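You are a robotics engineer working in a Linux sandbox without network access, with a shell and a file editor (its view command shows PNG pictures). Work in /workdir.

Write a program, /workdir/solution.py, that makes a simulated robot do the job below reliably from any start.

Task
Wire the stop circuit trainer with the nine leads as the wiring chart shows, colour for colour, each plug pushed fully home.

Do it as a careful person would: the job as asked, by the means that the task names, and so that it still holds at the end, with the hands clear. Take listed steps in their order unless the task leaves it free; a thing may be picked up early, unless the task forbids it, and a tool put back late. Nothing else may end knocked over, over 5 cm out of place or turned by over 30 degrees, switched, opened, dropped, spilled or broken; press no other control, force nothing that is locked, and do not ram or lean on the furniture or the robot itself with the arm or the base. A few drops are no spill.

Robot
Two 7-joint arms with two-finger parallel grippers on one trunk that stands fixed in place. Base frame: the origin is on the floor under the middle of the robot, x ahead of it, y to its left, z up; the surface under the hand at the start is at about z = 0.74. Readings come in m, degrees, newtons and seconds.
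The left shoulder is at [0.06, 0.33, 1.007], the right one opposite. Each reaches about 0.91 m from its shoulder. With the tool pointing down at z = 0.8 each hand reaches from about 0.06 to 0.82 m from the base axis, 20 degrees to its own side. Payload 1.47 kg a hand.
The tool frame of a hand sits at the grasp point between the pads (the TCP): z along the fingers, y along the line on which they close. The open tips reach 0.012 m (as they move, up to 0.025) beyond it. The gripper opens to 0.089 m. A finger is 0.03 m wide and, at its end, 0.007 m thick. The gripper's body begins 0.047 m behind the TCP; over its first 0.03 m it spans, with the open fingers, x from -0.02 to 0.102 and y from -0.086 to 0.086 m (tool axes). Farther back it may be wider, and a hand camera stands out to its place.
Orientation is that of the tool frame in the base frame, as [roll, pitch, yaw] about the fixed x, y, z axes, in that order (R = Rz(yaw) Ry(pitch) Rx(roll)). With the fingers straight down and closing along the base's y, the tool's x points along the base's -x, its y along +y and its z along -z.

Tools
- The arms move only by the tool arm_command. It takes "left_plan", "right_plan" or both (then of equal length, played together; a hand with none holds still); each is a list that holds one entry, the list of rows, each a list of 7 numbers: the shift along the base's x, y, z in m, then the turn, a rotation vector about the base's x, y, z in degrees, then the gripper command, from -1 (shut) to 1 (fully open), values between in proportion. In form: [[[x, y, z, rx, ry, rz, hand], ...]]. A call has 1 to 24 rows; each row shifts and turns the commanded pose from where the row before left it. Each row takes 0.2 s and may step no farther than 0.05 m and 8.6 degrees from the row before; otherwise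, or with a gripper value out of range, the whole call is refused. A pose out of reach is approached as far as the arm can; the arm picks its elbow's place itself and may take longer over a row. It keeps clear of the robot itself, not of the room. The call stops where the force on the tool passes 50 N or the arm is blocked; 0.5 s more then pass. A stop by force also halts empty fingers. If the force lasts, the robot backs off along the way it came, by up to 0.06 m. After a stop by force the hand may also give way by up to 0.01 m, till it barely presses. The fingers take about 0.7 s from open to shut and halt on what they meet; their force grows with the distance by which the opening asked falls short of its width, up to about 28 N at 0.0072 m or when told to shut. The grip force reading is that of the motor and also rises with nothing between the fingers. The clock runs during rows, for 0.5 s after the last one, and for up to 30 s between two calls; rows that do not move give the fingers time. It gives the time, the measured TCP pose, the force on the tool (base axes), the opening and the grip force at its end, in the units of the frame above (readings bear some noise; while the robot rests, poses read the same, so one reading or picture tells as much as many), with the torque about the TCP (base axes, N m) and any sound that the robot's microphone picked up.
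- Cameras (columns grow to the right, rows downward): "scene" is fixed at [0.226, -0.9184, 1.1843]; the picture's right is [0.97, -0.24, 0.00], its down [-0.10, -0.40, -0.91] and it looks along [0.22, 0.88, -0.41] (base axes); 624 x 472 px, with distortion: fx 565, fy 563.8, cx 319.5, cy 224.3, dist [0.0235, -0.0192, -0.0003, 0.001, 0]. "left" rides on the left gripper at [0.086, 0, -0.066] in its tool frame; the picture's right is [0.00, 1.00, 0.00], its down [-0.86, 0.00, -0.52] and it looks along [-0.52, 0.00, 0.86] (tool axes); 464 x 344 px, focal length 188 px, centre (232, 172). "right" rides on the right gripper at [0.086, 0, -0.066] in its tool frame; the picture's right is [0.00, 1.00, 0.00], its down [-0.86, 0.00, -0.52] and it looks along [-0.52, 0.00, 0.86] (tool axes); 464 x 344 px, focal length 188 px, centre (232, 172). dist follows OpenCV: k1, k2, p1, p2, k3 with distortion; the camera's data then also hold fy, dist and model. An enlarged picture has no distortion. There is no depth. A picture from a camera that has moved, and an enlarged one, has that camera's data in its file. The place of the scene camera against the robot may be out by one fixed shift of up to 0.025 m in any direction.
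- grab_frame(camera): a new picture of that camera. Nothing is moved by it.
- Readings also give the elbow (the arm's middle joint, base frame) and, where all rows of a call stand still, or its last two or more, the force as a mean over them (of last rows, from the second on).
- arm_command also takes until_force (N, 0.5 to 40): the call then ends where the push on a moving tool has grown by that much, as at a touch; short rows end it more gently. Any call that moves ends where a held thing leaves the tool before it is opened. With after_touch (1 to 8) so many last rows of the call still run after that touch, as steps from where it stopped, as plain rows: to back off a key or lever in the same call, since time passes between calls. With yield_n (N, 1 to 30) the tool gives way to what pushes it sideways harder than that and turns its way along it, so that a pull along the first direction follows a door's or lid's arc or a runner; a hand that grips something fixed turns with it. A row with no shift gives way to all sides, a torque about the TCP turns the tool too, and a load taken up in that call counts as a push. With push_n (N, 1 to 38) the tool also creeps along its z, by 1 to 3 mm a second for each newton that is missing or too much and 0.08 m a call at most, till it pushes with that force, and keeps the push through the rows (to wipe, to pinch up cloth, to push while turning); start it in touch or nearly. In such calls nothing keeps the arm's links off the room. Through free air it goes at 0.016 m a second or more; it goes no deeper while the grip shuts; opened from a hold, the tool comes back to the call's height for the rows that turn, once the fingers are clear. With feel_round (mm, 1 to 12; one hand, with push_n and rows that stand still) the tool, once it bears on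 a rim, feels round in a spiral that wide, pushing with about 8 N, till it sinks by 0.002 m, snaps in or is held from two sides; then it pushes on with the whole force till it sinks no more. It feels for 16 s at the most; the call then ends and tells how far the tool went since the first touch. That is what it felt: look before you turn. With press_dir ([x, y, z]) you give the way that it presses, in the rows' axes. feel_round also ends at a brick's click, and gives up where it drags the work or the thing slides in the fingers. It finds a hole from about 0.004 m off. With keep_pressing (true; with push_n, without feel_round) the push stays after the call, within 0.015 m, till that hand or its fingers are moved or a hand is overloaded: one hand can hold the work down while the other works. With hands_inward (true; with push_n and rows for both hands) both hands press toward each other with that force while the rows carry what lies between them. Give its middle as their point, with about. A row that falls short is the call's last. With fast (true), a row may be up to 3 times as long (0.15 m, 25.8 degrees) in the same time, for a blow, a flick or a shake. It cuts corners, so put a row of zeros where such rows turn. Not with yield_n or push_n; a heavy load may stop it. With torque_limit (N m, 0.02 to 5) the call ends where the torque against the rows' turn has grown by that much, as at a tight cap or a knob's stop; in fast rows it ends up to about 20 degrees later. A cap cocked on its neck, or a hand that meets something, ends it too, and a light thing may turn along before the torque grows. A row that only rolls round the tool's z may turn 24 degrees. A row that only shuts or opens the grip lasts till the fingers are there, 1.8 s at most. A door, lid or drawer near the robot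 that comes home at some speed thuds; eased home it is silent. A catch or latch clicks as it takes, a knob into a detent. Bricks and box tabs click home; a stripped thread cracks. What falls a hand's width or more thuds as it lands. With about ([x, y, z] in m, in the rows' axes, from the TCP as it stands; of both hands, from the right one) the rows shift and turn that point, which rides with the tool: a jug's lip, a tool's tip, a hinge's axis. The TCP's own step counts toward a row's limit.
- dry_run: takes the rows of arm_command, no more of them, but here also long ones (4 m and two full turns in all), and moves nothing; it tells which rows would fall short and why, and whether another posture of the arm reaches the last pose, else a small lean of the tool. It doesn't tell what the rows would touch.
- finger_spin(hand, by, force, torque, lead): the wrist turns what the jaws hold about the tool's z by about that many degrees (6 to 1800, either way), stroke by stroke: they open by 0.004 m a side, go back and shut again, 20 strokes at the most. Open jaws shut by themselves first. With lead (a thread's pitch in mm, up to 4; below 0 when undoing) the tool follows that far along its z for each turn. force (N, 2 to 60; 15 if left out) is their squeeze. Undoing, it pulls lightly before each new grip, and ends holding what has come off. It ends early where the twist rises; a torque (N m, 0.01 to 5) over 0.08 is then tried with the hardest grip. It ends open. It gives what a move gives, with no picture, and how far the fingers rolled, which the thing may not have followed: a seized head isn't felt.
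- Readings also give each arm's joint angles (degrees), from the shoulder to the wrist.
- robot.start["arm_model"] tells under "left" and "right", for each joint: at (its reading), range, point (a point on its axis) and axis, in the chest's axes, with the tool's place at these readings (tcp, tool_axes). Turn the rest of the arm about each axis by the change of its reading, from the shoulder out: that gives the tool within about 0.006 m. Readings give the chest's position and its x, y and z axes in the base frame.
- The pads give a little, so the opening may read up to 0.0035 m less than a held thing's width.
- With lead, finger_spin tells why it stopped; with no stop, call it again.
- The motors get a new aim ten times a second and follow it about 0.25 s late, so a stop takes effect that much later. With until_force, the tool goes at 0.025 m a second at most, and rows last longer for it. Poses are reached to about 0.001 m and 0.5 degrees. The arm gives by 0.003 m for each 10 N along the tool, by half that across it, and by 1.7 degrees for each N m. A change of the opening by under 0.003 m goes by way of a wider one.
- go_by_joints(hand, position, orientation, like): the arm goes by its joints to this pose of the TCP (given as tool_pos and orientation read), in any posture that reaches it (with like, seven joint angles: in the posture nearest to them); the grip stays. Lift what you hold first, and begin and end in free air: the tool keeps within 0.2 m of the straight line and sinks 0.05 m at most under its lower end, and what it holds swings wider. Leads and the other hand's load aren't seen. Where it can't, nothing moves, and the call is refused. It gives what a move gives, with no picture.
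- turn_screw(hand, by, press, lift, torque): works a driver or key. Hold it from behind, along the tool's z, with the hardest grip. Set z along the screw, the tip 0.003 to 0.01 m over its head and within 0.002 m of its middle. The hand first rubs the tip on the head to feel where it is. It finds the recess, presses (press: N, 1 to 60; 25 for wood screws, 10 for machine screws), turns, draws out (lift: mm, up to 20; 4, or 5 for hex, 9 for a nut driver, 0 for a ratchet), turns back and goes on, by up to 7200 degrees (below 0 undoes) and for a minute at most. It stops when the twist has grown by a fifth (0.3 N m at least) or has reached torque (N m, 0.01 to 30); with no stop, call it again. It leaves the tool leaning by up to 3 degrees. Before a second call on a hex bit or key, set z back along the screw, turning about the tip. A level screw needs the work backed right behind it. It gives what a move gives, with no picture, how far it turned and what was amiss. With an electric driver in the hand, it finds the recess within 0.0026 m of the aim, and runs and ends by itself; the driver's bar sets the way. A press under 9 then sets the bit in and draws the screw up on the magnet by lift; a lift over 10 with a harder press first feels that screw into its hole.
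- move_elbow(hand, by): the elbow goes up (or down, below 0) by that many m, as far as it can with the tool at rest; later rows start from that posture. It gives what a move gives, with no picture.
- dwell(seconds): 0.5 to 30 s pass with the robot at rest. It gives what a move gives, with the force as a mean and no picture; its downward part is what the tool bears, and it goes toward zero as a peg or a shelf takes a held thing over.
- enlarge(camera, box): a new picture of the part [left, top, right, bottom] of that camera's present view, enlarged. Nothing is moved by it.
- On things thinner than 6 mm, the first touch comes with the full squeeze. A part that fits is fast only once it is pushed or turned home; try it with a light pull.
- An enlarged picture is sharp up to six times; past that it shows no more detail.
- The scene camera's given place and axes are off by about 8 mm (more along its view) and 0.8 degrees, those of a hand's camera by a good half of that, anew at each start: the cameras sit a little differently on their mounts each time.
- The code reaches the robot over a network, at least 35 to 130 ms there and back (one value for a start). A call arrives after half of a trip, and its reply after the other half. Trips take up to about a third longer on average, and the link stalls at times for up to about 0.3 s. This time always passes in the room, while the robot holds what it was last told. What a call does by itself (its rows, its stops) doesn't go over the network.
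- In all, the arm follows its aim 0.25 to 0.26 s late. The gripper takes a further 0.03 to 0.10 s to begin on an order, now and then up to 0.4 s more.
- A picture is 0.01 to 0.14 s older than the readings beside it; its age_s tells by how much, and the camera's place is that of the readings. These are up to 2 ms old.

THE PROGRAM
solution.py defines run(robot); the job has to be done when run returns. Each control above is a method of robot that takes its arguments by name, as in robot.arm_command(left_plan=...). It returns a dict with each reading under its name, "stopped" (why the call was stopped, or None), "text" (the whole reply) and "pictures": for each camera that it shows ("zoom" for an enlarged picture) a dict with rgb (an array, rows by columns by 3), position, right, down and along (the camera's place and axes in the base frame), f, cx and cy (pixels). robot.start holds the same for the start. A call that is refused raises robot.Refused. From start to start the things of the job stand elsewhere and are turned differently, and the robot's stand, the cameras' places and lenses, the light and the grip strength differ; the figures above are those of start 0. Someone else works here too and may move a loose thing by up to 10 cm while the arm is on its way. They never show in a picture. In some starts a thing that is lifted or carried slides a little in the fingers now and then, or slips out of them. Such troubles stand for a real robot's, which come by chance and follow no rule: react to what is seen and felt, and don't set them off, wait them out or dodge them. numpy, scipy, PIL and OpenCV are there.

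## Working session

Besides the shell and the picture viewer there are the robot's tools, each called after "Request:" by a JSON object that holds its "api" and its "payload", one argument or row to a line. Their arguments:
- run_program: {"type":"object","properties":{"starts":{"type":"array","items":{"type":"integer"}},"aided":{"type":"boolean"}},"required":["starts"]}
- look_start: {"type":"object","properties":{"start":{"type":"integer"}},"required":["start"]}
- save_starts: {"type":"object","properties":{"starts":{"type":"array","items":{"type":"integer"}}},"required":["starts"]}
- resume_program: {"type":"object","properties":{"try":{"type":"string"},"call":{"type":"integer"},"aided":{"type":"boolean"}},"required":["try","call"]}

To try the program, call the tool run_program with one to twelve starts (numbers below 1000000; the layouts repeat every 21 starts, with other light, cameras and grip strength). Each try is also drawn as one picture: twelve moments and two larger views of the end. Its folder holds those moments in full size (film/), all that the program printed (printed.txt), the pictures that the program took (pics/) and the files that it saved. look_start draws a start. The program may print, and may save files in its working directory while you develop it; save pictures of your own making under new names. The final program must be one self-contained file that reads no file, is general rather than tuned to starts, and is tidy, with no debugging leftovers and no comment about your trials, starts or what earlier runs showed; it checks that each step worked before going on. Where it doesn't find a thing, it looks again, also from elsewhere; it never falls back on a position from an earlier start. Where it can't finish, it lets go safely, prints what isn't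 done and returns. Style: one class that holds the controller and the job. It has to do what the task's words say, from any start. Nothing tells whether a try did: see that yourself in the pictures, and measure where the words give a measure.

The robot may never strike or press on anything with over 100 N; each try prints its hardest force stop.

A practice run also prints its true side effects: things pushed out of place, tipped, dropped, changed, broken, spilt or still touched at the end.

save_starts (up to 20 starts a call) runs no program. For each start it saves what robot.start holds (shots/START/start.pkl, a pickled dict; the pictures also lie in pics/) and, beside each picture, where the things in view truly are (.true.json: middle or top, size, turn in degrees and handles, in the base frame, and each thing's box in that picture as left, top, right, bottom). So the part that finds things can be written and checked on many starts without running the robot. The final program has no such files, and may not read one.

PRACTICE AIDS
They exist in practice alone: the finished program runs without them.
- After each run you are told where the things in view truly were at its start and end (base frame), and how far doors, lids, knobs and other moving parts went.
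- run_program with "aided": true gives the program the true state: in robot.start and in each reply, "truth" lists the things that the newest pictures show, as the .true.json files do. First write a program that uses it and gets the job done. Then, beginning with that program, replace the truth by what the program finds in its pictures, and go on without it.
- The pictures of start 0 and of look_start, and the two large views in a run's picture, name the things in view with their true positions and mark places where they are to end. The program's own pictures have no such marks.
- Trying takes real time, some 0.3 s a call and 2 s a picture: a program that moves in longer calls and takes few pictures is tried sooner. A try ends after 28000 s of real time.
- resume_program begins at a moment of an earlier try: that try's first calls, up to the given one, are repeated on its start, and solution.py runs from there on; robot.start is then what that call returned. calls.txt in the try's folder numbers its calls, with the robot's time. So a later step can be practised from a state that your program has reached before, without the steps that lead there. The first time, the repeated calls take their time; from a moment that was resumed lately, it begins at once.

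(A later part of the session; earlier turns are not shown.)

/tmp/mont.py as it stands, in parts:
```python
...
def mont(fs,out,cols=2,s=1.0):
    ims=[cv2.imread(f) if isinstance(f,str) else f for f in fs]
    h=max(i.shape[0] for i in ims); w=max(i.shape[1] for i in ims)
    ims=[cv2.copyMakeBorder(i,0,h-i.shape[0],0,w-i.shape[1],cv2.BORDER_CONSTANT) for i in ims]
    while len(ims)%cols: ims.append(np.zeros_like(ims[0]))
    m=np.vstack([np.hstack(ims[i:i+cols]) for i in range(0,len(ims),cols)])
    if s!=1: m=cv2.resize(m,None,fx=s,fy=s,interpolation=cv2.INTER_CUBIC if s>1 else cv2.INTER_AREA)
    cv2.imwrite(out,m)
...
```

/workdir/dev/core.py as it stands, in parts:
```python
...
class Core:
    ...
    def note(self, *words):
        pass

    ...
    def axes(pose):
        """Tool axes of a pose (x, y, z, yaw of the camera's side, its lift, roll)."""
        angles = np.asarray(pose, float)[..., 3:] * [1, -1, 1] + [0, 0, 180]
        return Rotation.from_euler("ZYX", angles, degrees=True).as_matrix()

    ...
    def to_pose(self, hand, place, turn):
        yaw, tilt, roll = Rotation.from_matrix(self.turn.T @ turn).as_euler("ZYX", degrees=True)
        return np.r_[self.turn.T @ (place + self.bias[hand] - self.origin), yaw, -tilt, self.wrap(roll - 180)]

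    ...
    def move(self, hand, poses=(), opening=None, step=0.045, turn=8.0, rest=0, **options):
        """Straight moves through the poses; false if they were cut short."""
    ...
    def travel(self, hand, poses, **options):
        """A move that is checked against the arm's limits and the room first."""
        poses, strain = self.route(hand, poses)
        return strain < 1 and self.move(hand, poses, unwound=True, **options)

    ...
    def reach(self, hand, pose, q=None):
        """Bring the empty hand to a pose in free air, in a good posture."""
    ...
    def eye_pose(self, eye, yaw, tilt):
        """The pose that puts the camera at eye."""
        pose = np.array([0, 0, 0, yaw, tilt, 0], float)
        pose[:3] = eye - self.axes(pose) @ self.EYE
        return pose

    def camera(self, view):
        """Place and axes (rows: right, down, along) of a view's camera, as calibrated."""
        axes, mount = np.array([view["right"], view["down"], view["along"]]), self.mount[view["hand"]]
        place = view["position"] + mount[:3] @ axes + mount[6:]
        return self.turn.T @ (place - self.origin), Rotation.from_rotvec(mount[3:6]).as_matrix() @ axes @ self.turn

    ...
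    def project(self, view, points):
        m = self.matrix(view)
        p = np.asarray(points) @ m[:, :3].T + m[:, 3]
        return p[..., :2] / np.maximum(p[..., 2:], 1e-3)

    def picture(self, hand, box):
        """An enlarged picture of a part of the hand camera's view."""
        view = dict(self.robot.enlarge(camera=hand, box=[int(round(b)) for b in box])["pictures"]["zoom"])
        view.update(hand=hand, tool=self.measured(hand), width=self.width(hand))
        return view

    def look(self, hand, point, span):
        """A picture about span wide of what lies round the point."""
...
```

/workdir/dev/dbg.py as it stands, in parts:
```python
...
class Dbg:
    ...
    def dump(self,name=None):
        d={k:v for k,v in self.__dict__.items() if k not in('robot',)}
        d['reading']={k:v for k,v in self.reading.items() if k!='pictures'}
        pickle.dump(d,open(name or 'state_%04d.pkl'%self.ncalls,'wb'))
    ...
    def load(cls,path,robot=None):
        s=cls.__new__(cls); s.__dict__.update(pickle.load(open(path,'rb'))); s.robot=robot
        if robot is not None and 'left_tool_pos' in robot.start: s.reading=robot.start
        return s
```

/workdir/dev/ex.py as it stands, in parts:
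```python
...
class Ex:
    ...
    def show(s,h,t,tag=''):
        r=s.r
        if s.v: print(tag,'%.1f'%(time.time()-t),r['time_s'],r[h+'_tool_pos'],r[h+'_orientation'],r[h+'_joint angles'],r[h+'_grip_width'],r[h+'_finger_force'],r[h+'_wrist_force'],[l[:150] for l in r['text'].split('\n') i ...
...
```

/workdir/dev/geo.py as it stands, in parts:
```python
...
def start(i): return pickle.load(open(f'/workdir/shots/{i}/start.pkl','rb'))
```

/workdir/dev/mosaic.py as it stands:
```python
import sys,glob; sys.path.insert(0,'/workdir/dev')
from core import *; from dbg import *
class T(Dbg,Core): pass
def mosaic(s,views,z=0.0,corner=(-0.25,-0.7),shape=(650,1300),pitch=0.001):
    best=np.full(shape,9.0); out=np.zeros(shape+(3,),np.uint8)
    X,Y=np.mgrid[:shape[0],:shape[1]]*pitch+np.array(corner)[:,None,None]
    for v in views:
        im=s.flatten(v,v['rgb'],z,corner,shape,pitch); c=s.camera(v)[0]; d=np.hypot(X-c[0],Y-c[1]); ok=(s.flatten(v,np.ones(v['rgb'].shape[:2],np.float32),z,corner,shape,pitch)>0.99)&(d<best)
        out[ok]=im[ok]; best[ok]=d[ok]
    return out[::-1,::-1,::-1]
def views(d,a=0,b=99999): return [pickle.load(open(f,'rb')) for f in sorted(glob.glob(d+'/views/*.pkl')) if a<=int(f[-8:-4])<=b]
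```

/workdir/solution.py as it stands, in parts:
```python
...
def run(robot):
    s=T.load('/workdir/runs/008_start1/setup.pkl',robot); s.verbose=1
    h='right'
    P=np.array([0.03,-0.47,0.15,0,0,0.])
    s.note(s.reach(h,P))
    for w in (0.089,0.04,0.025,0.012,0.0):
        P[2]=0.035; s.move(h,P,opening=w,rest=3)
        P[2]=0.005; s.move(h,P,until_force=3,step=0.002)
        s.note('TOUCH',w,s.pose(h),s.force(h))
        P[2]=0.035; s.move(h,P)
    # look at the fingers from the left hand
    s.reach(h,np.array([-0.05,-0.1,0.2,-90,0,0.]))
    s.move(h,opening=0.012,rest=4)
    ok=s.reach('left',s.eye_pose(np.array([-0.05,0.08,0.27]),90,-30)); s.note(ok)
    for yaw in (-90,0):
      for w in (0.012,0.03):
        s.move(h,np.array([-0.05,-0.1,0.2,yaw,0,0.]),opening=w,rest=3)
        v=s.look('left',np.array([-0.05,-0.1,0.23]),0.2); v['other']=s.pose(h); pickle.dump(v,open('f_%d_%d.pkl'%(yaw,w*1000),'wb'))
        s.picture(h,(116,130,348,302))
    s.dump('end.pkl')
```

Request:
{"api": "resume_program", "payload": {
  "try": "008_start1",
  "call": 27
}}

```text
start 1: the program ran to its end; ended at 88 s after 31 calls; force stops 0; side effects: none; picture: runs/009_start1/film.png
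truly, at the start (base frame, m): yellow lead middle [0.659, 0.391, 0.746]; yellow plug middle [0.785, 0.367, 0.746], turned -55.0 degrees; yellow plug middle [0.577, 0.285, 0.746], turned 4.0 degrees; yellow lead middle [0.616, 0.322, 0.751]; yellow plug middle [0.545, 0.416, 0.746], turned 83.0 degrees; yellow plug middle [0.554, 0.339, 0.746], turned 82.0 degrees; green lead middle [0.672, 0.37, 0.752]; green plug middle [0.747, 0.459, 0.746], turned 80.0 degrees; green plug middle [0.639, 0.408, 0.745], turned -62.0 degrees; green lead middle [0.75, 0.067, 0.753]; green plug middle [0.694, 0.145, 0.768], turned -90.0 degrees; green plug middle [0.66, 0.003, 0.747], turned -52.0 degrees; black lead middle [0.695, -0.092, 0.758]; black plug middle [0.644, 0.04, 0.747], turned -5.0 degrees; black plug middle [0.638, -0.186, 0.747], turned -93.0 degrees; blue lead middle [0.67, 0.096, 0.765]
truly, at the end (base frame, m): yellow lead middle [0.659, 0.391, 0.746]; yellow plug middle [0.785, 0.367, 0.746], turned -55.0 degrees; yellow plug middle [0.577, 0.285, 0.746], turned 4.0 degrees; yellow lead middle [0.616, 0.322, 0.751]; yellow plug middle [0.545, 0.416, 0.746], turned 83.0 degrees; yellow plug middle [0.554, 0.339, 0.746], turned 82.0 degrees; green lead middle [0.672, 0.37, 0.752]; green plug middle [0.747, 0.459, 0.746], turned 80.0 degrees; green plug middle [0.639, 0.408, 0.745], turned -62.0 degrees; green lead middle [0.75, 0.067, 0.753]; green plug middle [0.694, 0.145, 0.768], turned -90.0 degrees; green plug middle [0.66, 0.003, 0.747], turned -52.0 degrees; black lead middle [0.695, -0.092, 0.758]; black plug middle [0.644, 0.04, 0.747], turned -5.0 degrees; black plug middle [0.638, -0.186, 0.747], turned -93.0 degrees; blue lead middle [0.67, 0.096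, 0.765]
```

```bash
cd /workdir; cat runs/009_start1/log.txt | cut -c1-260; python - <<'E'
import sys; sys.path.insert(0,'dev')
from mosaic import *; from mont import mont
d='runs/009_start1'
mont([v['rgb'][...,::-1].copy() for v in views(d)],'pics/a.png',4,0.9)
E
```

```text
[  28   48.7     1]   cmd right 19  [ 0.0288 -0.4712  0.1497 -0.0238 -0.      0.2   ] w 0.0891 F [-0.1 -0.2  0.8]  
[  28   48.7     1] True
[  29   50.5     1]   cmd right 6  [ 0.0306 -0.47    0.0336  0.1762  0.1     0.2   ] w 0.0891 F [-0.4  0.7 -0.2]  
[  30   53.8     1]   cmd right 16 {'until_force': 3} [ 0.0299 -0.4703  0.0134  0.1762  0.1     0.1   ] w 0.0891 F [0.8 0.3 0. ]  ["stopped in row 14 (right hand): the force on the tool changed by as much as was asked; the commanded pose now lies on the row's 
[  30   53.8     1] TOUCH 0.089 [ 0.0299 -0.4703  0.0134  0.1762  0.1     0.1   ] [0.8017 0.2955 0.    ]
[  31   54.5     1]   cmd right 1  [ 0.0316 -0.4701  0.0333 -0.4238 -0.1     0.1   ] w 0.0891 F [-0.2 -0.9  0. ]  
[  32   56.3     1]   cmd right 4  [ 0.0321 -0.4701  0.0338 -0.3238 -0.      0.1   ] w 0.0395 F [ 0.2 -0.   0.2]  
[  33   58.2     1]   cmd right 16 {'until_force': 3} [ 0.0307 -0.4694  0.025  -0.3238 -0.      0.1   ] w 0.0395 F [0.  0.4 0.8]  ["stopped in row 7 (right hand): the force on the tool changed by as much as was asked; the commanded pose now lies on the row's l
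[  33   58.2     1] TOUCH 0.04 [ 0.0307 -0.4694  0.025  -0.3238 -0.      0.1   ] [0.0023 0.4    0.8   ]
[  34   59.0     1]   cmd right 1  [ 0.0281 -0.4698  0.0349  0.1762 -0.1    -0.4   ] w 0.0395 F [-0.4  0.3 -0.7]  
[  35   60.5     1]   cmd right 4  [ 0.0291 -0.4699  0.0355  0.1762 -0.1    -0.4   ] w 0.0243 F [0.5 0.6 0.2]  
[  36   62.5     1]   cmd right 16 {'until_force': 3} [ 0.0296 -0.47    0.0262  0.1762 -0.1    -0.4   ] w 0.0243 F [ 0.4 -0.6  0. ]  ["stopped in row 7 (right hand): the force on the tool changed by as much as was asked; the commanded pose now lies on the row'
[  36   62.5     1] TOUCH 0.025 [ 0.0296 -0.47    0.0262  0.1762 -0.1    -0.4   ] [ 0.3966 -0.6023  0.    ]
[  37   63.3     1]   cmd right 1  [ 0.0301 -0.4699  0.0342  0.1762 -0.      0.1   ] w 0.0243 F [-0.4 -0.2  0.7]  
[  38   64.8     1]   cmd right 4  [ 0.0305 -0.47    0.0346  0.1762 -0.      0.1   ] w 0.0115 F [-0.  -0.1 -0.1]  
[  39   66.8     1]   cmd right 16 {'until_force': 3} [ 0.0308 -0.4704  0.0262  0.1762 -0.      0.1   ] w 0.0115 F [-0.3  1.1  0.1]  ["stopped in row 7 (right hand): the force on the tool changed by as much as was asked; the commanded pose now lies on the row'
[  39   66.8     1] TOUCH 0.012 [ 0.0308 -0.4704  0.0262  0.1762 -0.      0.1   ] [-0.2938  1.1017  0.1   ]
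[  40   67.5     1]   cmd right 1  [ 0.0296 -0.47    0.0353 -0.4238 -0.      0.1   ] w 0.0115 F [0.6 0.8 0. ]  
[  41   69.1     1]   cmd right 4  [ 0.0297 -0.4699  0.0354 -0.3238 -0.      0.1   ] w 0.0 F [ 0.9 -0.1  0. ]  
[  42   71.0     1]   cmd right 16 {'until_force': 3} [ 0.0292 -0.4693  0.0253 -0.3238 -0.      0.1   ] w 0.0 F [-0.2  0.3 -0.2]  ["stopped in row 7 (right hand): the force on the tool changed by as much as was asked; the commanded pose now lies on the row's l
[  42   71.0     1] TOUCH 0.0 [ 0.0292 -0.4693  0.0253 -0.3238 -0.      0.1   ] [-0.1983  0.3011 -0.2   ]
[  43   71.7     1]   cmd right 1  [ 0.0306 -0.4718  0.0361  0.1762 -0.      0.1   ] w 0.0 F [ 0.6  0.4 -0.5]  
[  44   75.5     1]   jump right True [ -0.05   -0.1     0.2   -89.924  -0.2     0.1  ] [ 36.  22.  -1.  93.   1.  65. 125.] 
[  45   77.1     1]   cmd right 4  [ -0.0498  -0.0998   0.2003 -89.8238  -0.2      0.1   ] w 0.012 F [ 0.3 -0.   0.1]  
[  46   79.8     1]   jump left True [ -0.05   -0.028   0.255  89.976 -30.1    -0.1  ] [  7.   4.  11. 113.  33.  57.  92.] 
[  46   79.8     1] True
[  47   81.1     1]   cmd right 4  [ -0.0498  -0.0997   0.2003 -89.8238  -0.2      0.1   ] w 0.012 F [ 0.1 -0.4  0.3]  
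[  50   82.8     1]   cmd right 4  [ -0.0498  -0.0997   0.2003 -89.8238  -0.2      0.1   ] w 0.0297 F [-0.4  0.8 -0.1]  
[  53   86.6     1]   cmd right 15  [-0.0504 -0.0999  0.1993  0.0762  0.2     0.    ] w 0.0121 F [0.2 0.1 0.5]  
[  56   88.2     1]   cmd right 4  [-0.0504 -0.1     0.1992  0.0762  0.2     0.    ] w 0.03 F [ 0.2 -0.3 -0.1]  
```

View /workdir/pics/a.png

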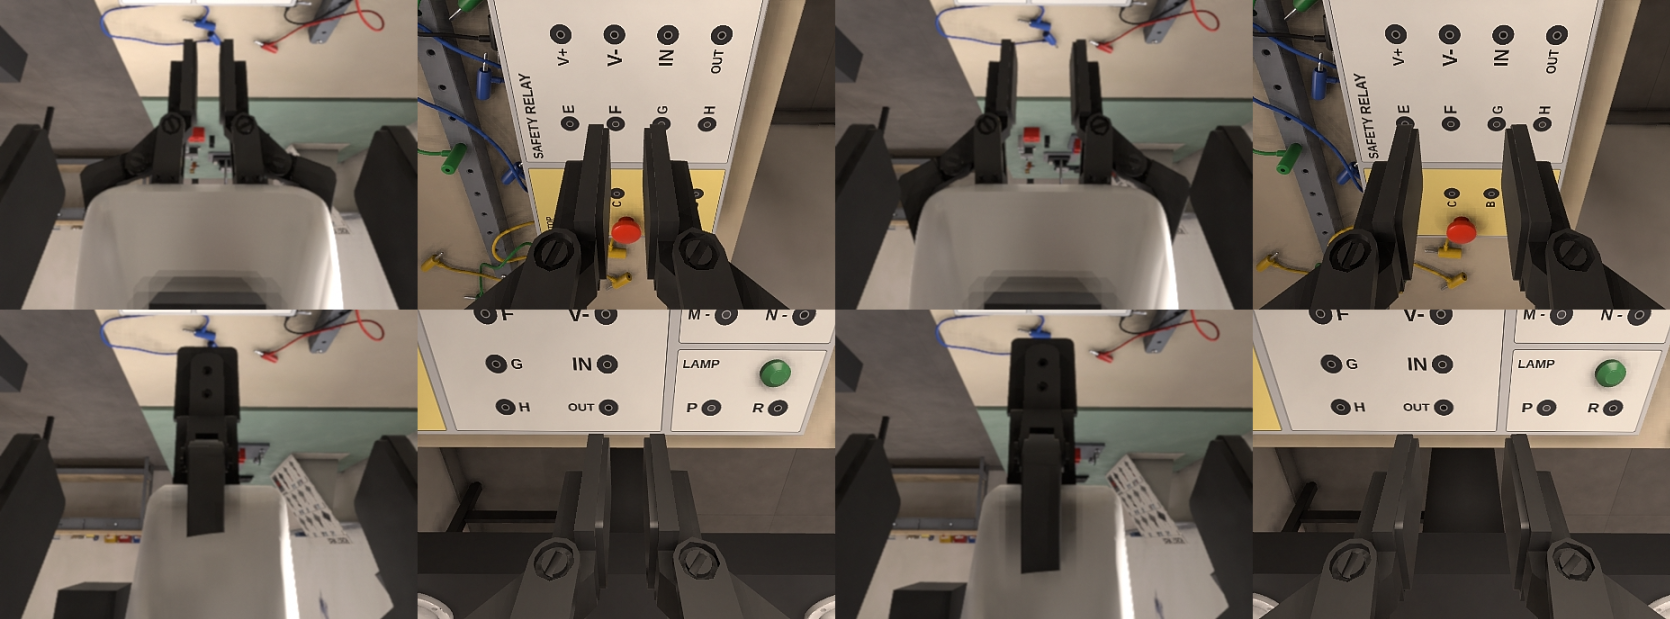

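```bash
cd /workdir
python - <<'E'
import sys; sys.path.insert(0,'dev')
from mosaic import *
d='runs/008_start1'
s=T.load(d+'/end.pkl')
m=mosaic(s,views(d,28),0.006,(-0.1,-0.42),(500,600),0.0002).copy()
for k in range(0,500,50): cv2.putText(m,'%.0f'%(-k*0.2),(0,k),0,0.4,(255,255,255)); m[k,::4]=255
for k in range(0,600,50): cv2.putText(m,'%.0f'%(-300-k*0.2),(k,495),0,0.4,(255,255,255)); m[::4,k]=255
cv2.imwrite('pics/a.png',m)
E
```

```text
(no output)
```

View /workdir/pics/a.png

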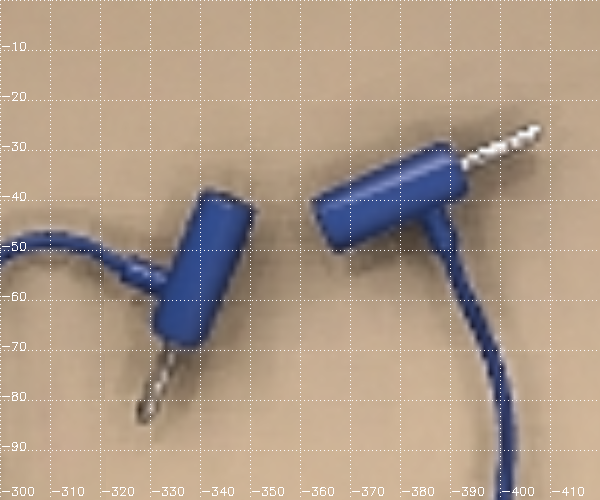

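```bash
cd /workdir; cat > solution.py <<'E'
import sys; sys.path.insert(0,'/workdir/dev')
from core import *; from dbg import *
class T(Dbg,Core): pass
def run(robot):
    s=T.load('/workdir/runs/008_start1/setup.pkl',robot); s.verbose=2
    h='right'; B=(170,170,294,262)
    P=np.array([-0.040,-0.3455,0.12,-20.7,0,0.])
    s.opening[h]=0.016
    s.note(s.reach(h,P))
    P[2]=0.045; s.move(h,P,rest=1); s.picture(h,B)
    P[2]=0.0268; s.move(h,P,until_force=5,step=0.005); s.picture(h,B)
    s.move(h,opening=0.0); s.picture(h,B)
    P[2]=0.10; s.move(h,P,step=0.02); s.picture(h,B)
    s.dump('picked.pkl')
    # pivot centre in the tool
    c=np.array([-0.0075,0,0.0208])
    def at(p,yaw,tilt):
        q=np.array([0,0,0,yaw,tilt,0.]); q[:3]=np.array(p)-s.axes(q)@c; return q
    y=-0.32
    s.note(s.travel(h,[at((0.165,y,0.10),0,50),at((0.165,y,0.048),0,50)])); s.picture(h,B)
    for x in (0.145,0.135,0.125,0.11,0.10,0.085):
        s.move(h,at((x,y,0.048),0,50),step=0.005,rest=2); s.picture(h,B)
    s.move(h,at((0.085,y,0.1),0,50)); s.move(h,at((0.0,-0.2,0.12),0,0)); s.picture(h,B)
    s.dump('end.pkl')
E
```

```text
(no output)
```

Request:
{"api": "resume_program", "payload": {
  "try": "008_start1",
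  "call": 27
}}

```text
start 1: the program ran to its end; ended at 75 s after 26 calls; force stops 0; side effects: sc blue2 b is still touched; picture: runs/010_start1/film.png
truly, at the start (base frame, m): yellow lead middle [0.659, 0.391, 0.746]; yellow plug middle [0.785, 0.367, 0.746], turned -55.0 degrees; yellow plug middle [0.577, 0.285, 0.746], turned 4.0 degrees; yellow lead middle [0.616, 0.322, 0.751]; yellow plug middle [0.545, 0.416, 0.746], turned 83.0 degrees; yellow plug middle [0.554, 0.339, 0.746], turned 82.0 degrees; green lead middle [0.672, 0.37, 0.752]; green plug middle [0.747, 0.459, 0.746], turned 80.0 degrees; green plug middle [0.639, 0.408, 0.745], turned -62.0 degrees; green lead middle [0.75, 0.067, 0.753]; green plug middle [0.694, 0.145, 0.768], turned -90.0 degrees; green plug middle [0.66, 0.003, 0.747], turned -52.0 degrees; black lead middle [0.695, -0.092, 0.758]; black plug middle [0.644, 0.04, 0.747], turned -5.0 degrees; black plug middle [0.638, -0.186, 0.747], turned -93.0 degrees; blue lead middle [0.67, 0.096, 0.765]
truly, at the end (base frame, m): yellow lead middle [0.659, 0.391, 0.746]; yellow plug middle [0.577, 0.285, 0.746], turned 4.0 degrees; yellow lead middle [0.616, 0.322, 0.751]; yellow plug middle [0.545, 0.416, 0.746], turned 83.0 degrees; yellow plug middle [0.554, 0.339, 0.746], turned 82.0 degrees; green lead middle [0.672, 0.37, 0.752]; green plug middle [0.639, 0.408, 0.745], turned -62.0 degrees; green lead middle [0.75, 0.067, 0.753]; green plug middle [0.66, 0.003, 0.747], turned -52.0 degrees; black lead middle [0.698, -0.09, 0.758]; black plug middle [0.644, 0.04, 0.747], turned -5.0 degrees; black plug middle [0.644, -0.181, 0.747], turned -102.0 degrees; blue lead middle [0.67, 0.096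, 0.765]; blue plug middle [0.645, 0.194, 0.747], turned 140.0 degrees; blue plug middle [0.654, 0.075, 0.745], turned -16.0 degrees; red lead middle [0.707, -0.081, 0.765]
```

```bash
cd /workdir; cat > dev/show.py <<'E'
import sys; sys.path.insert(0,'/workdir/dev')
from mosaic import *; from mont import mont
d=sys.argv[1] if sys.argv[1]!='-' else sorted(glob.glob('/workdir/runs/*'))[-1]
a,b=(int(sys.argv[2]),int(sys.argv[3])) if len(sys.argv)>3 else (0,99999)
cols=int(sys.argv[4]) if len(sys.argv)>4 else 4; sc=float(sys.argv[5]) if len(sys.argv)>5 else 0.7
ims=[]
for v in views(d,a,b):
    im=v['rgb'][...,::-1].copy(); cv2.putText(im,str(v['call']),(4,22),0,0.8,(255,0,255),2); ims.append(im)
mont(ims,'/workdir/pics/a.png',cols,sc)
E
python dev/show.py -; cut -c1-230 runs/010_start1/log.txt
```

```text
[  28   49.5     1]   cmd right 22  [ -0.0403  -0.3463   0.1201 -21.0238  -0.       0.    ] w 0.0156 F [-0.4  0.   0.7] [ 36.  13. -27. 121.   8.  47.  26.] 
[  28   49.5     1] True
[  29   50.9     1]   cmd right 3  [ -0.0403  -0.3452   0.0443 -20.8238  -0.      -0.1   ] w 0.0156 F [-0.1  1.   0.2] [ 33.  22. -23. 124.  14.  37.  21.] 
[  31   52.6     1]   cmd right 4 {'until_force': 5} [ -0.0398  -0.3459   0.0304 -20.8238   0.1     -0.1   ] w 0.0156 F [-1.  -0.3  1. ] [ 33.  24. -22. 124.  15.  35.  20.] ["stopped in row 4 (right hand): the force on the tool c
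[  33   53.6     1]   cmd right 1  [ -0.0399  -0.3459   0.0303 -20.8238  -0.      -0.1   ] w 0.0124 F [-0.5 -0.3  0. ] [ 32.  24. -22. 124.  15.  35.  20.] 
[  35   55.1     1]   cmd right 4  [ -0.0396  -0.3442   0.0999 -20.8238   0.1     -0.1   ] w 0.0124 F [ 0.5  0.2 -0.3] [ 35.  15. -25. 122.   9.  44.  25.] 
[  36   55.1     1] False
[  38   60.8     1]   cmd right 24  [ 0.0745 -0.3289  0.0788 -6.7238 33.4    -0.1   ] w 0.0124 F [-0.1  0.2 -0.5] [ 39.  29. -28. 124.  -1.  -2.  26.] 
[  39   64.1     1]   cmd right 14  [ 0.133  -0.3215  0.0676 -0.1238 49.9     0.1   ] w 0.0119 F [ 0.4 -1.2  2.7] [ 35.  43. -27. 118.  -2. -26.  25.] 
[  41   65.7     1]   cmd right 5  [ 0.1227 -0.3218  0.0676 -0.2238 49.9     0.2   ] w 0.0119 F [ 0.4 -0.4  0. ] [ 36.  42. -27. 120.  -1. -27.  24.] 
[  43   67.2     1]   cmd right 4  [ 0.1133 -0.3207  0.0676 -0.2238 49.9     0.2   ] w 0.0119 F [0.8 0.1 0.8] [ 37.  42. -28. 122.  -0. -28.  24.] 
[  45   69.1     1]   cmd right 6  [ 0.0996 -0.3214  0.0682 -0.2238 49.9     0.2   ] w 0.0119 F [-0.1  0.1 -0.2] [ 39.  40. -28. 126.   0. -30.  24.] 
[  47   70.5     1]   cmd right 4  [ 0.0896 -0.3207  0.0682 -0.2238 49.9     0.2   ] w 0.0119 F [ 0.2 -0.1 -0.3] [ 40.  39. -29. 128.   1. -31.  23.] 
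[  49   72.2     1]   cmd right 5  [ 0.0752 -0.3211  0.0686 -0.2238 49.9     0.2   ] w 0.0119 F [ 0.3 -0.  -0.7] [ 42.  38. -29. 131.   2. -32.  23.] 
[  51   73.2     1]   cmd right 2  [ 0.0751 -0.3203  0.1207 -0.1238 49.8     0.2   ] w 0.0119 F [-0.5 -0.6 -0.6] [ 45.  29. -33. 133.   3. -25.  19.] 
[  52   75.4     1]   cmd right 7  [ 0.0077 -0.2006  0.1415 -0.1238 -0.2     0.    ] w 0.0119 F [ 1.1  1.  -0.9] [ 45.  28. -25.  97.  13.  58.  15.] 
```

View /workdir/pics/a.png

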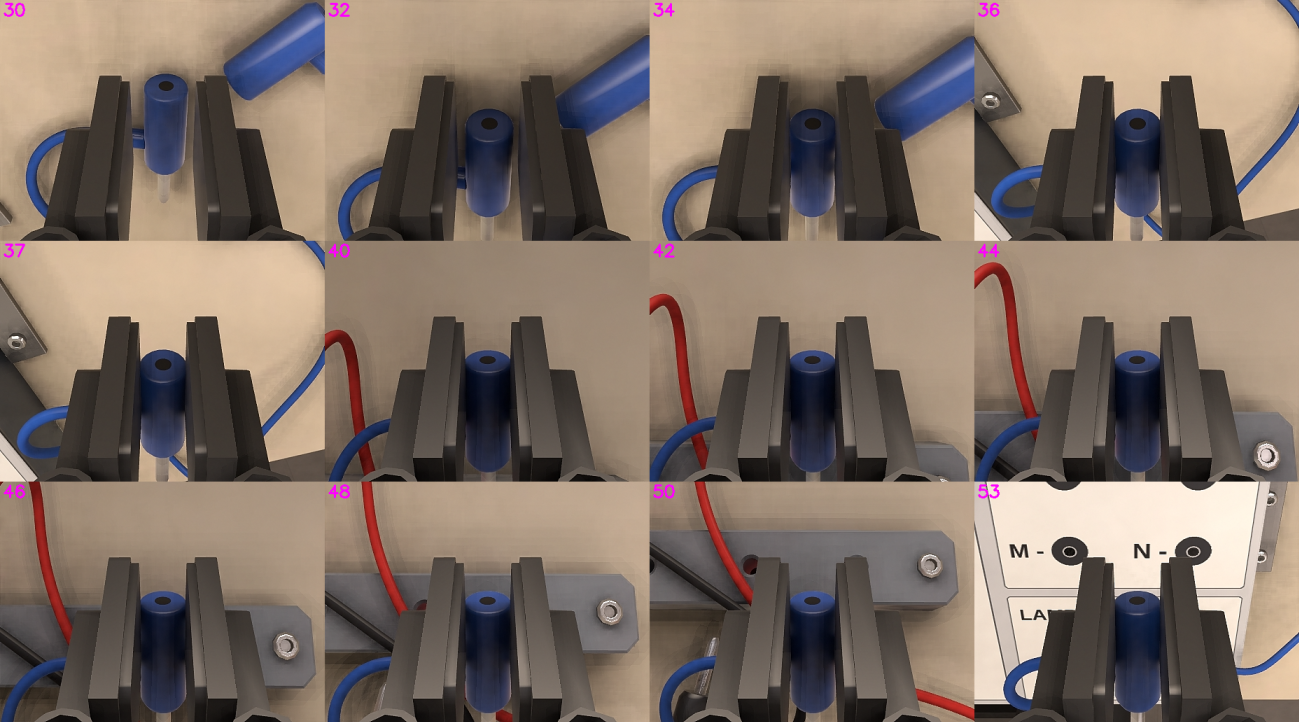

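```bash
cd /workdir; cat >> dev/dbg.py <<'E'
    def side(self,p,span=0.12):
        c=self.scene_cam; w=self.turn@np.array(p[:3])+self.origin-np.array(c['position'])
        z=w@c['along']; u=c['cx']+c['f']*(w@c['right'])/z; v=c['cy']+c['f']*(w@c['down'])/z; h=max(c['f']*span/z/2,52)
        u=np.clip(u,h,624-h); v=np.clip(v,h*.756,472-h*.756)
        im=self.robot.enlarge(camera='scene',box=[int(u-h),int(v-h*.756),int(u+h),int(v+h*.756)])['pictures']['zoom']
        self.ncalls+=1; os.makedirs('views',exist_ok=True)
        import cv2
        pickle.dump(dict(rgb=cv2.resize(im['rgb'],(464,344)),call=self.ncalls,hand='scene'),open('views/%04d.pkl'%self.ncalls,'wb'))
    scene_cam={k:(np.array(v) if isinstance(v,list) else v) for k,v in __import__('json').load(open('/workdir/start0/pics/000_scene.json')).items()}
E
cat start0/pics/000_scene.json | head -c 600; python - <<'E'
import pickle
for i in (0,1,2):
    d=pickle.load(open('/workdir/shots/%d/start.pkl'%i,'rb')); print(d['pictures']['scene']['position'],d['pictures']['scene']['along'])
E
```

```text
{"position": [0.226, -0.9184, 1.1843], "right": [0.971, -0.2391, 0.0], "down": [-0.0987, -0.4005, -0.911], "along": [0.2179, 0.8845, -0.4125], "f": 565.0, "cx": 319.5, "cy": 224.3, "fy": 563.8, "dist": [0.0235, -0.0192, -0.0003, 0.001, 0], "model": "radial", "age_s": 0.094}[ 0.226  -0.9184  1.1843] [ 0.2179  0.8845 -0.4125]
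[ 0.3905 -0.6942  1.2334] [ 0.2251  0.8529 -0.4711]
[ 0.1239 -0.9253  1.2645] [ 0.3427  0.8213 -0.4561]
```

```bash
cd /workdir; cat > solution.py <<'E'
import sys; sys.path.insert(0,'/workdir/dev')
from core import *; from dbg import *
class T(Dbg,Core): pass
def run(robot):
    s=T.load('/workdir/runs/008_start1/setup.pkl',robot); s.verbose=1
    s.scene_cam={k:np.array(v) for k,v in pickle.load(open('/workdir/shots/1/start.pkl','rb'))['pictures']['scene'].items()}
    h='right'; B=(170,170,294,262)
    P=np.array([-0.039,-0.3458,0.12,-20.7,0,0.])
    s.opening[h]=0.016
    s.note(s.reach(h,P))
    P[2]=0.045; s.move(h,P,rest=1)
    P[2]=0.0268; s.move(h,P,until_force=12,step=0.005); s.picture(h,B); s.side([-0.05,-0.345,0.02])
    s.move(h,opening=0.0)
    P[2]=0.10; s.move(h,P,step=0.02); s.picture(h,B); s.side([-0.05,-0.345,0.08])
    s.dump('picked.pkl')
    # pivot centre in the tool
    c=np.array([-0.0075,0,0.0208])
    def at(p,yaw,tilt):
        q=np.array([0,0,0,yaw,tilt,0.]); q[:3]=np.array(p)-s.axes(q)@c; return q
    y=-0.32
    s.note(s.move(h,[at((0.165,y,0.10),0,50),at((0.165,y,0.048),0,50)])); s.side([0.13,y,0.03])
    for x in (0.145,0.135,0.125,0.11,0.10,0.085):
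        s.move(h,at((x,y,0.048),0,50),step=0.005,rest=2); s.side([0.12,y,0.03])
    s.move(h,at((0.085,y,0.1),0,50)); s.move(h,at((0.0,-0.2,0.12),0,0)); s.picture(h,B)
    s.dump('end.pkl')
E
```

```text
(no output)
```

Request:
{"api": "resume_program", "payload": {
  "try": "008_start1",
  "call": 27
}}

```text
start 1: the program ran to its end; ended at 70 s after 26 calls; force stops 0; side effects: sc blue2 b is still touched; picture: runs/011_start1/film.png
truly, at the start (base frame, m): yellow lead middle [0.659, 0.391, 0.746]; yellow plug middle [0.785, 0.367, 0.746], turned -55.0 degrees; yellow plug middle [0.577, 0.285, 0.746], turned 4.0 degrees; yellow lead middle [0.616, 0.322, 0.751]; yellow plug middle [0.545, 0.416, 0.746], turned 83.0 degrees; yellow plug middle [0.554, 0.339, 0.746], turned 82.0 degrees; green lead middle [0.672, 0.37, 0.752]; green plug middle [0.747, 0.459, 0.746], turned 80.0 degrees; green plug middle [0.639, 0.408, 0.745], turned -62.0 degrees; green lead middle [0.75, 0.067, 0.753]; green plug middle [0.694, 0.145, 0.768], turned -90.0 degrees; green plug middle [0.66, 0.003, 0.747], turned -52.0 degrees; black lead middle [0.695, -0.092, 0.758]; black plug middle [0.644, 0.04, 0.747], turned -5.0 degrees; black plug middle [0.638, -0.186, 0.747], turned -93.0 degrees; blue lead middle [0.67, 0.096, 0.765]
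truly, at the end (base frame, m): yellow lead middle [0.659, 0.391, 0.746]; yellow plug middle [0.577, 0.285, 0.746], turned 4.0 degrees; yellow lead middle [0.616, 0.322, 0.751]; yellow plug middle [0.545, 0.416, 0.746], turned 83.0 degrees; yellow plug middle [0.554, 0.339, 0.746], turned 82.0 degrees; green lead middle [0.672, 0.37, 0.752]; green plug middle [0.639, 0.408, 0.745], turned -62.0 degrees; green lead middle [0.75, 0.067, 0.753]; green plug middle [0.66, 0.003, 0.747], turned -52.0 degrees; black lead middle [0.695, -0.092, 0.758]; black plug middle [0.644, 0.04, 0.747], turned -5.0 degrees; black plug middle [0.638, -0.186, 0.747], turned -93.0 degrees; blue lead middle [0.67, 0.096, 0.765]; blue plug middle [0.645, 0.194, 0.747], turned 140.0 degrees; blue plug middle [0.654, 0.075, 0.745], turned -16.0 degrees; red lead middle [0.707, -0.081, 0.765]
```

```bash
cd /workdir; python dev/show.py -; cut -c1-200 runs/011_start1/log.txt
```

```text
[  28   49.3     1]   cmd right 22  [ -0.0412  -0.3468   0.1201 -20.8238  -0.       0.    ] w 0.0156 F [-0.5 -0.1  0.8]  
[  28   49.3     1] True
[  29   50.5     1]   cmd right 3  [ -0.0401  -0.3455   0.0446 -20.7238   0.1     -0.1   ] w 0.0156 F [-0.4 -0.5  1.3]  
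[  30   51.8     1]   cmd right 4 {'until_force': 12} [ -0.0381  -0.3455   0.0302 -20.7238   0.2      0.    ] w 0.0156 F [-0.7  0.6  3.8]  
[  33   52.9     1]   cmd right 1  [ -0.0374  -0.3459   0.0301 -20.8238   0.1     -0.1   ] w 0.0121 F [-0.3 -0.8  5.1]  
[  34   54.3     1]   cmd right 4  [ -0.0398  -0.3444   0.1005 -20.7238  -0.      -0.1   ] w 0.0121 F [ 0.5  0.2 -0.4]  
[  37   56.8     1]   cmd right 9  [ 0.1539 -0.3192  0.0681 -0.0238 50.      0.    ] w 0.0126 F [ 0.2 -0.2  0. ]  
[  37   56.8     1] True
[  39   58.9     1]   cmd right 7  [ 0.1346 -0.3196  0.0681  0.0762 50.3     0.    ] w 0.0121 F [3.  0.9 0.2]  
[  41   60.5     1]   cmd right 5  [ 0.1232 -0.3201  0.0678  0.0762 50.      0.    ] w 0.0121 F [ 1.1 -0.3  0.7]  
[  43   61.9     1]   cmd right 4  [ 0.113  -0.3196  0.0675  0.0762 50.      0.    ] w 0.0121 F [1.3 0.2 1.1]  
[  45   63.8     1]   cmd right 6  [ 0.0991 -0.32    0.0683  0.0762 49.9     0.    ] w 0.0121 F [ 1.8 -0.7 -1.1]  
[  47   65.2     1]   cmd right 4  [ 0.0894 -0.3194  0.0681  0.0762 50.      0.    ] w 0.0121 F [ 1.2 -0.7  0.2]  
[  49   66.8     1]   cmd right 5  [ 0.0748 -0.3202  0.0685  0.0762 50.      0.    ] w 0.0121 F [ 2.1 -0.7  0.3]  
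[  51   67.9     1]   cmd right 2  [ 0.075  -0.3202  0.121   0.0762 49.8    -0.1   ] w 0.0121 F [-0.  -0.1  0.4]  
[  52   70.0     1]   cmd right 7  [ 0.0073 -0.1997  0.1415 -0.2238  0.2     0.    ] w 0.0121 F [-0.4  0.4  0.3]  
```

View /workdir/pics/a.png

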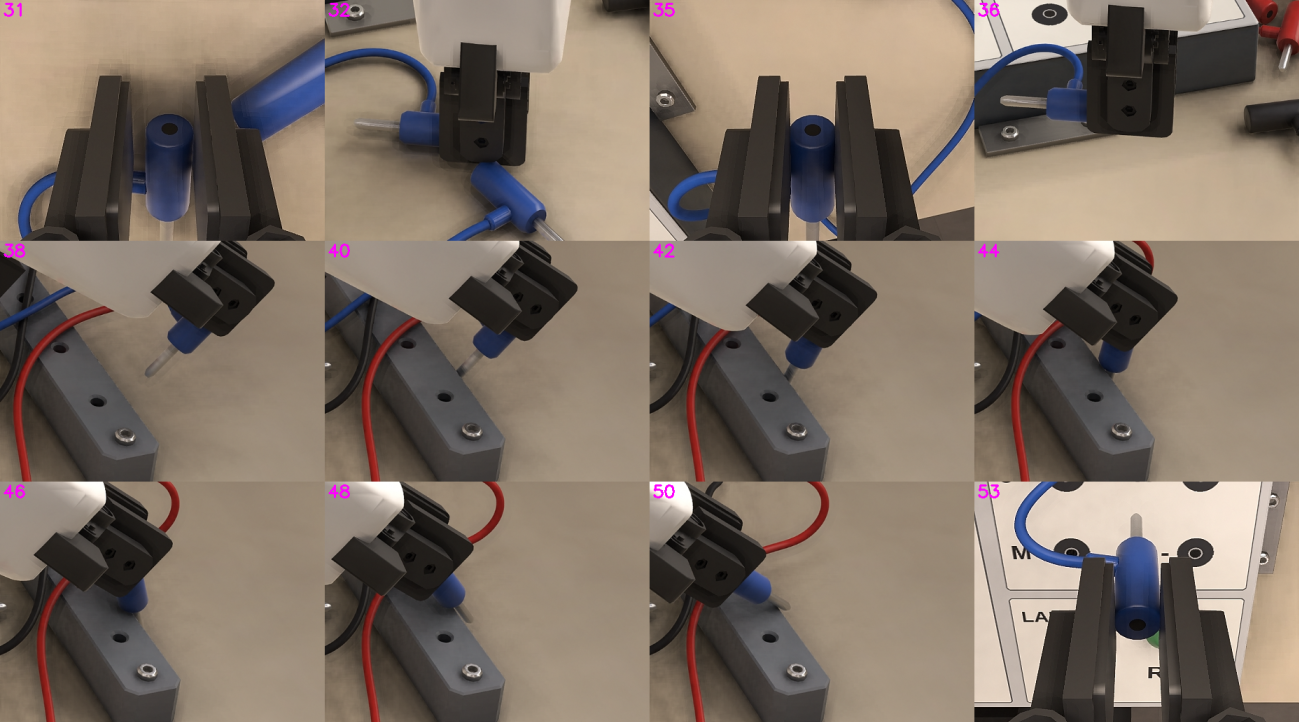

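```bash
cd /workdir
python - <<'E'
import sys; sys.path.insert(0,'dev')
from mosaic import *; from mont import mont
d='runs/011_start1'
mont([v['rgb'][...,::-1].copy() for v in views(d) if v['call'] in (32,53)],'pics/a.png',2,1.8)
E
```

```text
(no output)
```

View /workdir/pics/a.png

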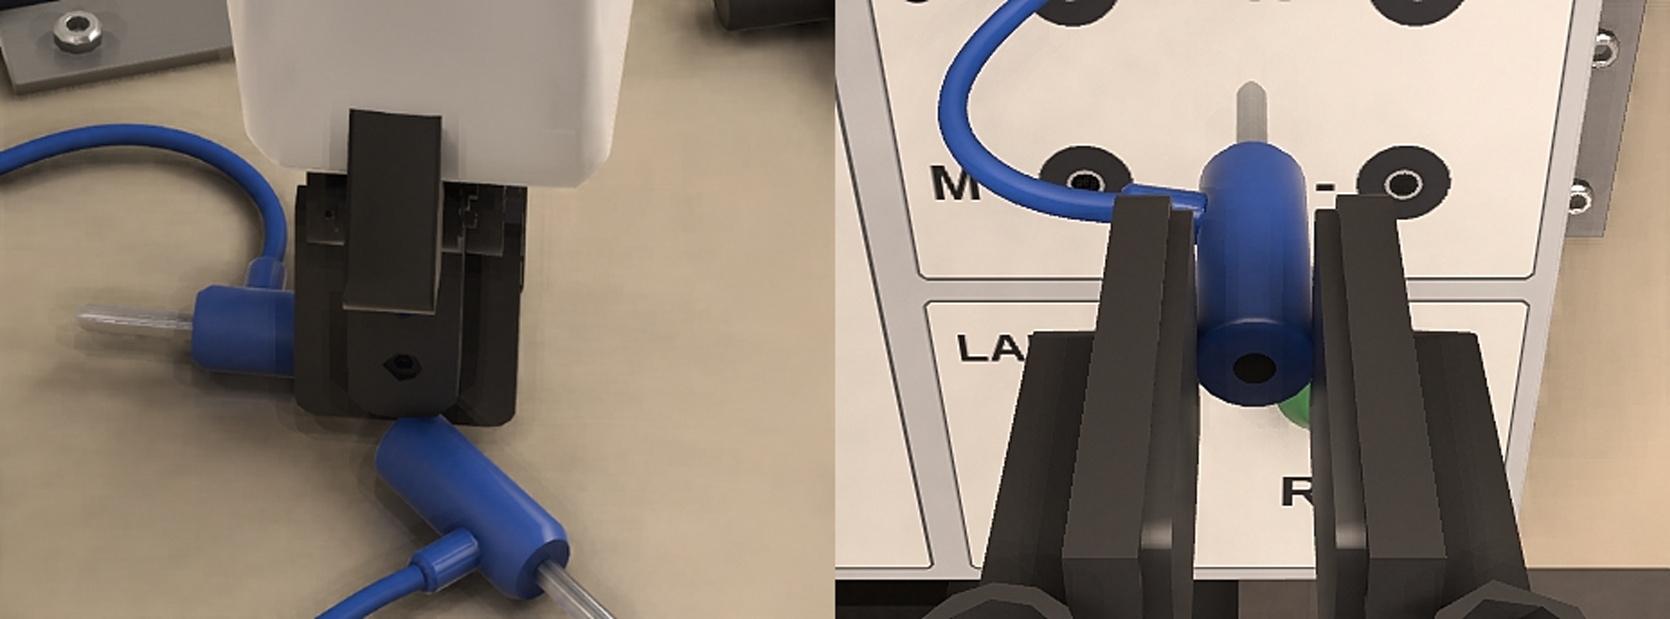

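```bash
cd /workdir; cat > /tmp/f.py <<'E'
import sys; sys.path.insert(0,'/workdir/dev')
from mosaic import *
d='/workdir/runs/011_start1'
s=T.load(d+'/end.pkl'); v=[v for v in views(d) if v['call']==53][0]
P=s.to_pose('right',*v['tool']); R=s.axes(P)
def circ(x,t,r):
    a=np.radians(x[3]); dd=np.array([np.sin(a),0,np.cos(a)]); w=np.array([np.cos(a),0,-np.sin(a)]); th=np.linspace(0,2*np.pi,181)[:,None]
    return s.project(v,P[:3]+(x[:3]+t*dd+r*(np.cos(th)*w+np.sin(th)*[0,1,0]))@R.T)
def res(x):
    rear=circ(x,0,0.0056); hole=circ(x,0,0.0); r2=circ(x,0.0006,0.006)
    fr=np.vstack([circ(x,0.028,0.006),circ(x,0.030,0.0047)]); tip=np.vstack([circ(x,0.048,0.0006),circ(x,0.046,0.002)])
    return [hole[0,1]+.5-204.4,hole[0,0]+.5-(1254.5/1.8-464),max(r2[:,1].max(),rear[:,1].max())+.5-225.6,fr[:,1].min()+.5-78.3,tip[:,1].min()+.5-45.5,np.ptp(r2[:,0])-63.9]
f=optimize.least_squares(res,[-0.007,0,0.012,10],x_scale=[.001,.001,.001,1]); print(f.x,f.fun)
a=np.radians(f.x[3]); print('tip',f.x[:3]+0.048*np.array([np.sin(a),0,np.cos(a)]))
print(np.sqrt(np.diag(np.linalg.inv(f.jac.T@f.jac)))*0.5)
E
python /tmp/f.py
```

```text
[-0.0075  0.0005  0.0257  2.9835] [ 0.1839 -0.0001 -0.8959  1.459  -0.7226  1.2997]
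tip [-0.005   0.0005  0.0736]
[0.0006 0.0001 0.0006 0.3892]
```

```bash
cd /workdir; cat >> /tmp/f.py <<'E'
print(s.mount['right'],s.bias['right'],v['f'],v['cx'],v['cy'])
c,A=s.camera(v); print('cam in tool',(c-P[:3])@R,A@R)
for p in [(0.015,0.006,0.0255),(0.015,-0.006,0.0255),(0.015,0.013,0.0255),(0.015,-0.013,0.0255),(-0.015,0.006,0.0255),(0.015,0.013,-0.012)]:
    print(p,(s.project(v,P[:3]+R@p)+.5+[464,0])*1.8)
E
python /tmp/f.py | tail -10
```

```text
[ 0.0001 -0.0023 -0.0019 -0.0033  0.0013  0.0023  0.0002 -0.0005  0.0007] [-0.0001  0.      0.0006] 703.4 232.0 7.5
cam in tool [ 0.0896  0.0002 -0.0666] [[ 0.0024  1.      0.0019]
 [-0.8586  0.0031 -0.5125]
 [-0.5125 -0.0004  0.8586]]
(0.015, 0.006, 0.0255) [1315.1024  196.0606]
(0.015, -0.006, 0.0255) [1185.5602  195.6546]
(0.015, 0.013, 0.0255) [1390.6739  196.2974]
(0.015, -0.013, 0.0255) [1109.999   195.4178]
(-0.015, 0.006, 0.0255) [1307.1872  420.743 ]
(0.015, 0.013, -0.012) [1441.7863  551.494 ]
```

```bash
cd /workdir; python - <<'E'
import sys; sys.path.insert(0,'dev')
from mosaic import *; from mont import mont
d='runs/011_start1'
mont([v['rgb'][...,::-1].copy() for v in views(d) if v['call'] in (38,42,44,46,48,50)],'pics/a.png',3,1.1)
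E
```

```text
(no output)
```

View /workdir/pics/a.png

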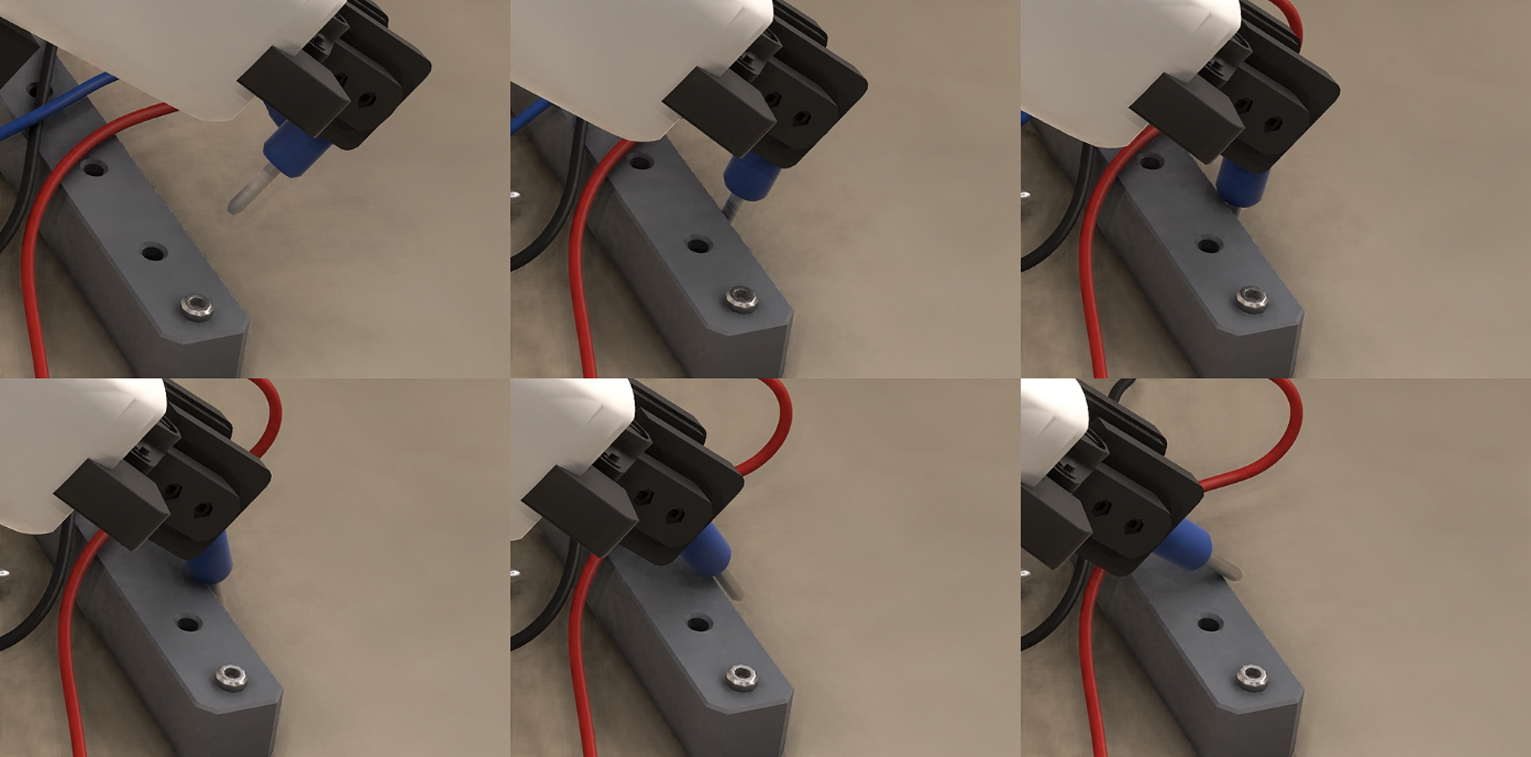

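```bash
cd /workdir; cat > solution.py <<'E'
import sys; sys.path.insert(0,'/workdir/dev')
from core import *; from dbg import *
class T(Dbg,Core): pass
def run(robot):
    s=T.load('/workdir/runs/008_start1/setup.pkl',robot); s.verbose=0
    h='right'
    for p,span in (([-0.038,-0.38,0.006],0.07),([0.064,-0.066,0.006],0.14),([0.064,-0.2,0.006],0.14)):
        p=np.array(p)
        for e,tilt in (((0,0,0.22),10),((0.0,0.13,0.2),10),((0.0,-0.13,0.2),10),((0.12,0,0.2),-5),((-0.11,0,0.2),35)):
            if s.reach(h,s.eye_pose(p+e,0,tilt)): s.look(h,p,span)
            else: s.note('no',p,e)
    s.dump('end.pkl')
E
```

```text
(no output)
```

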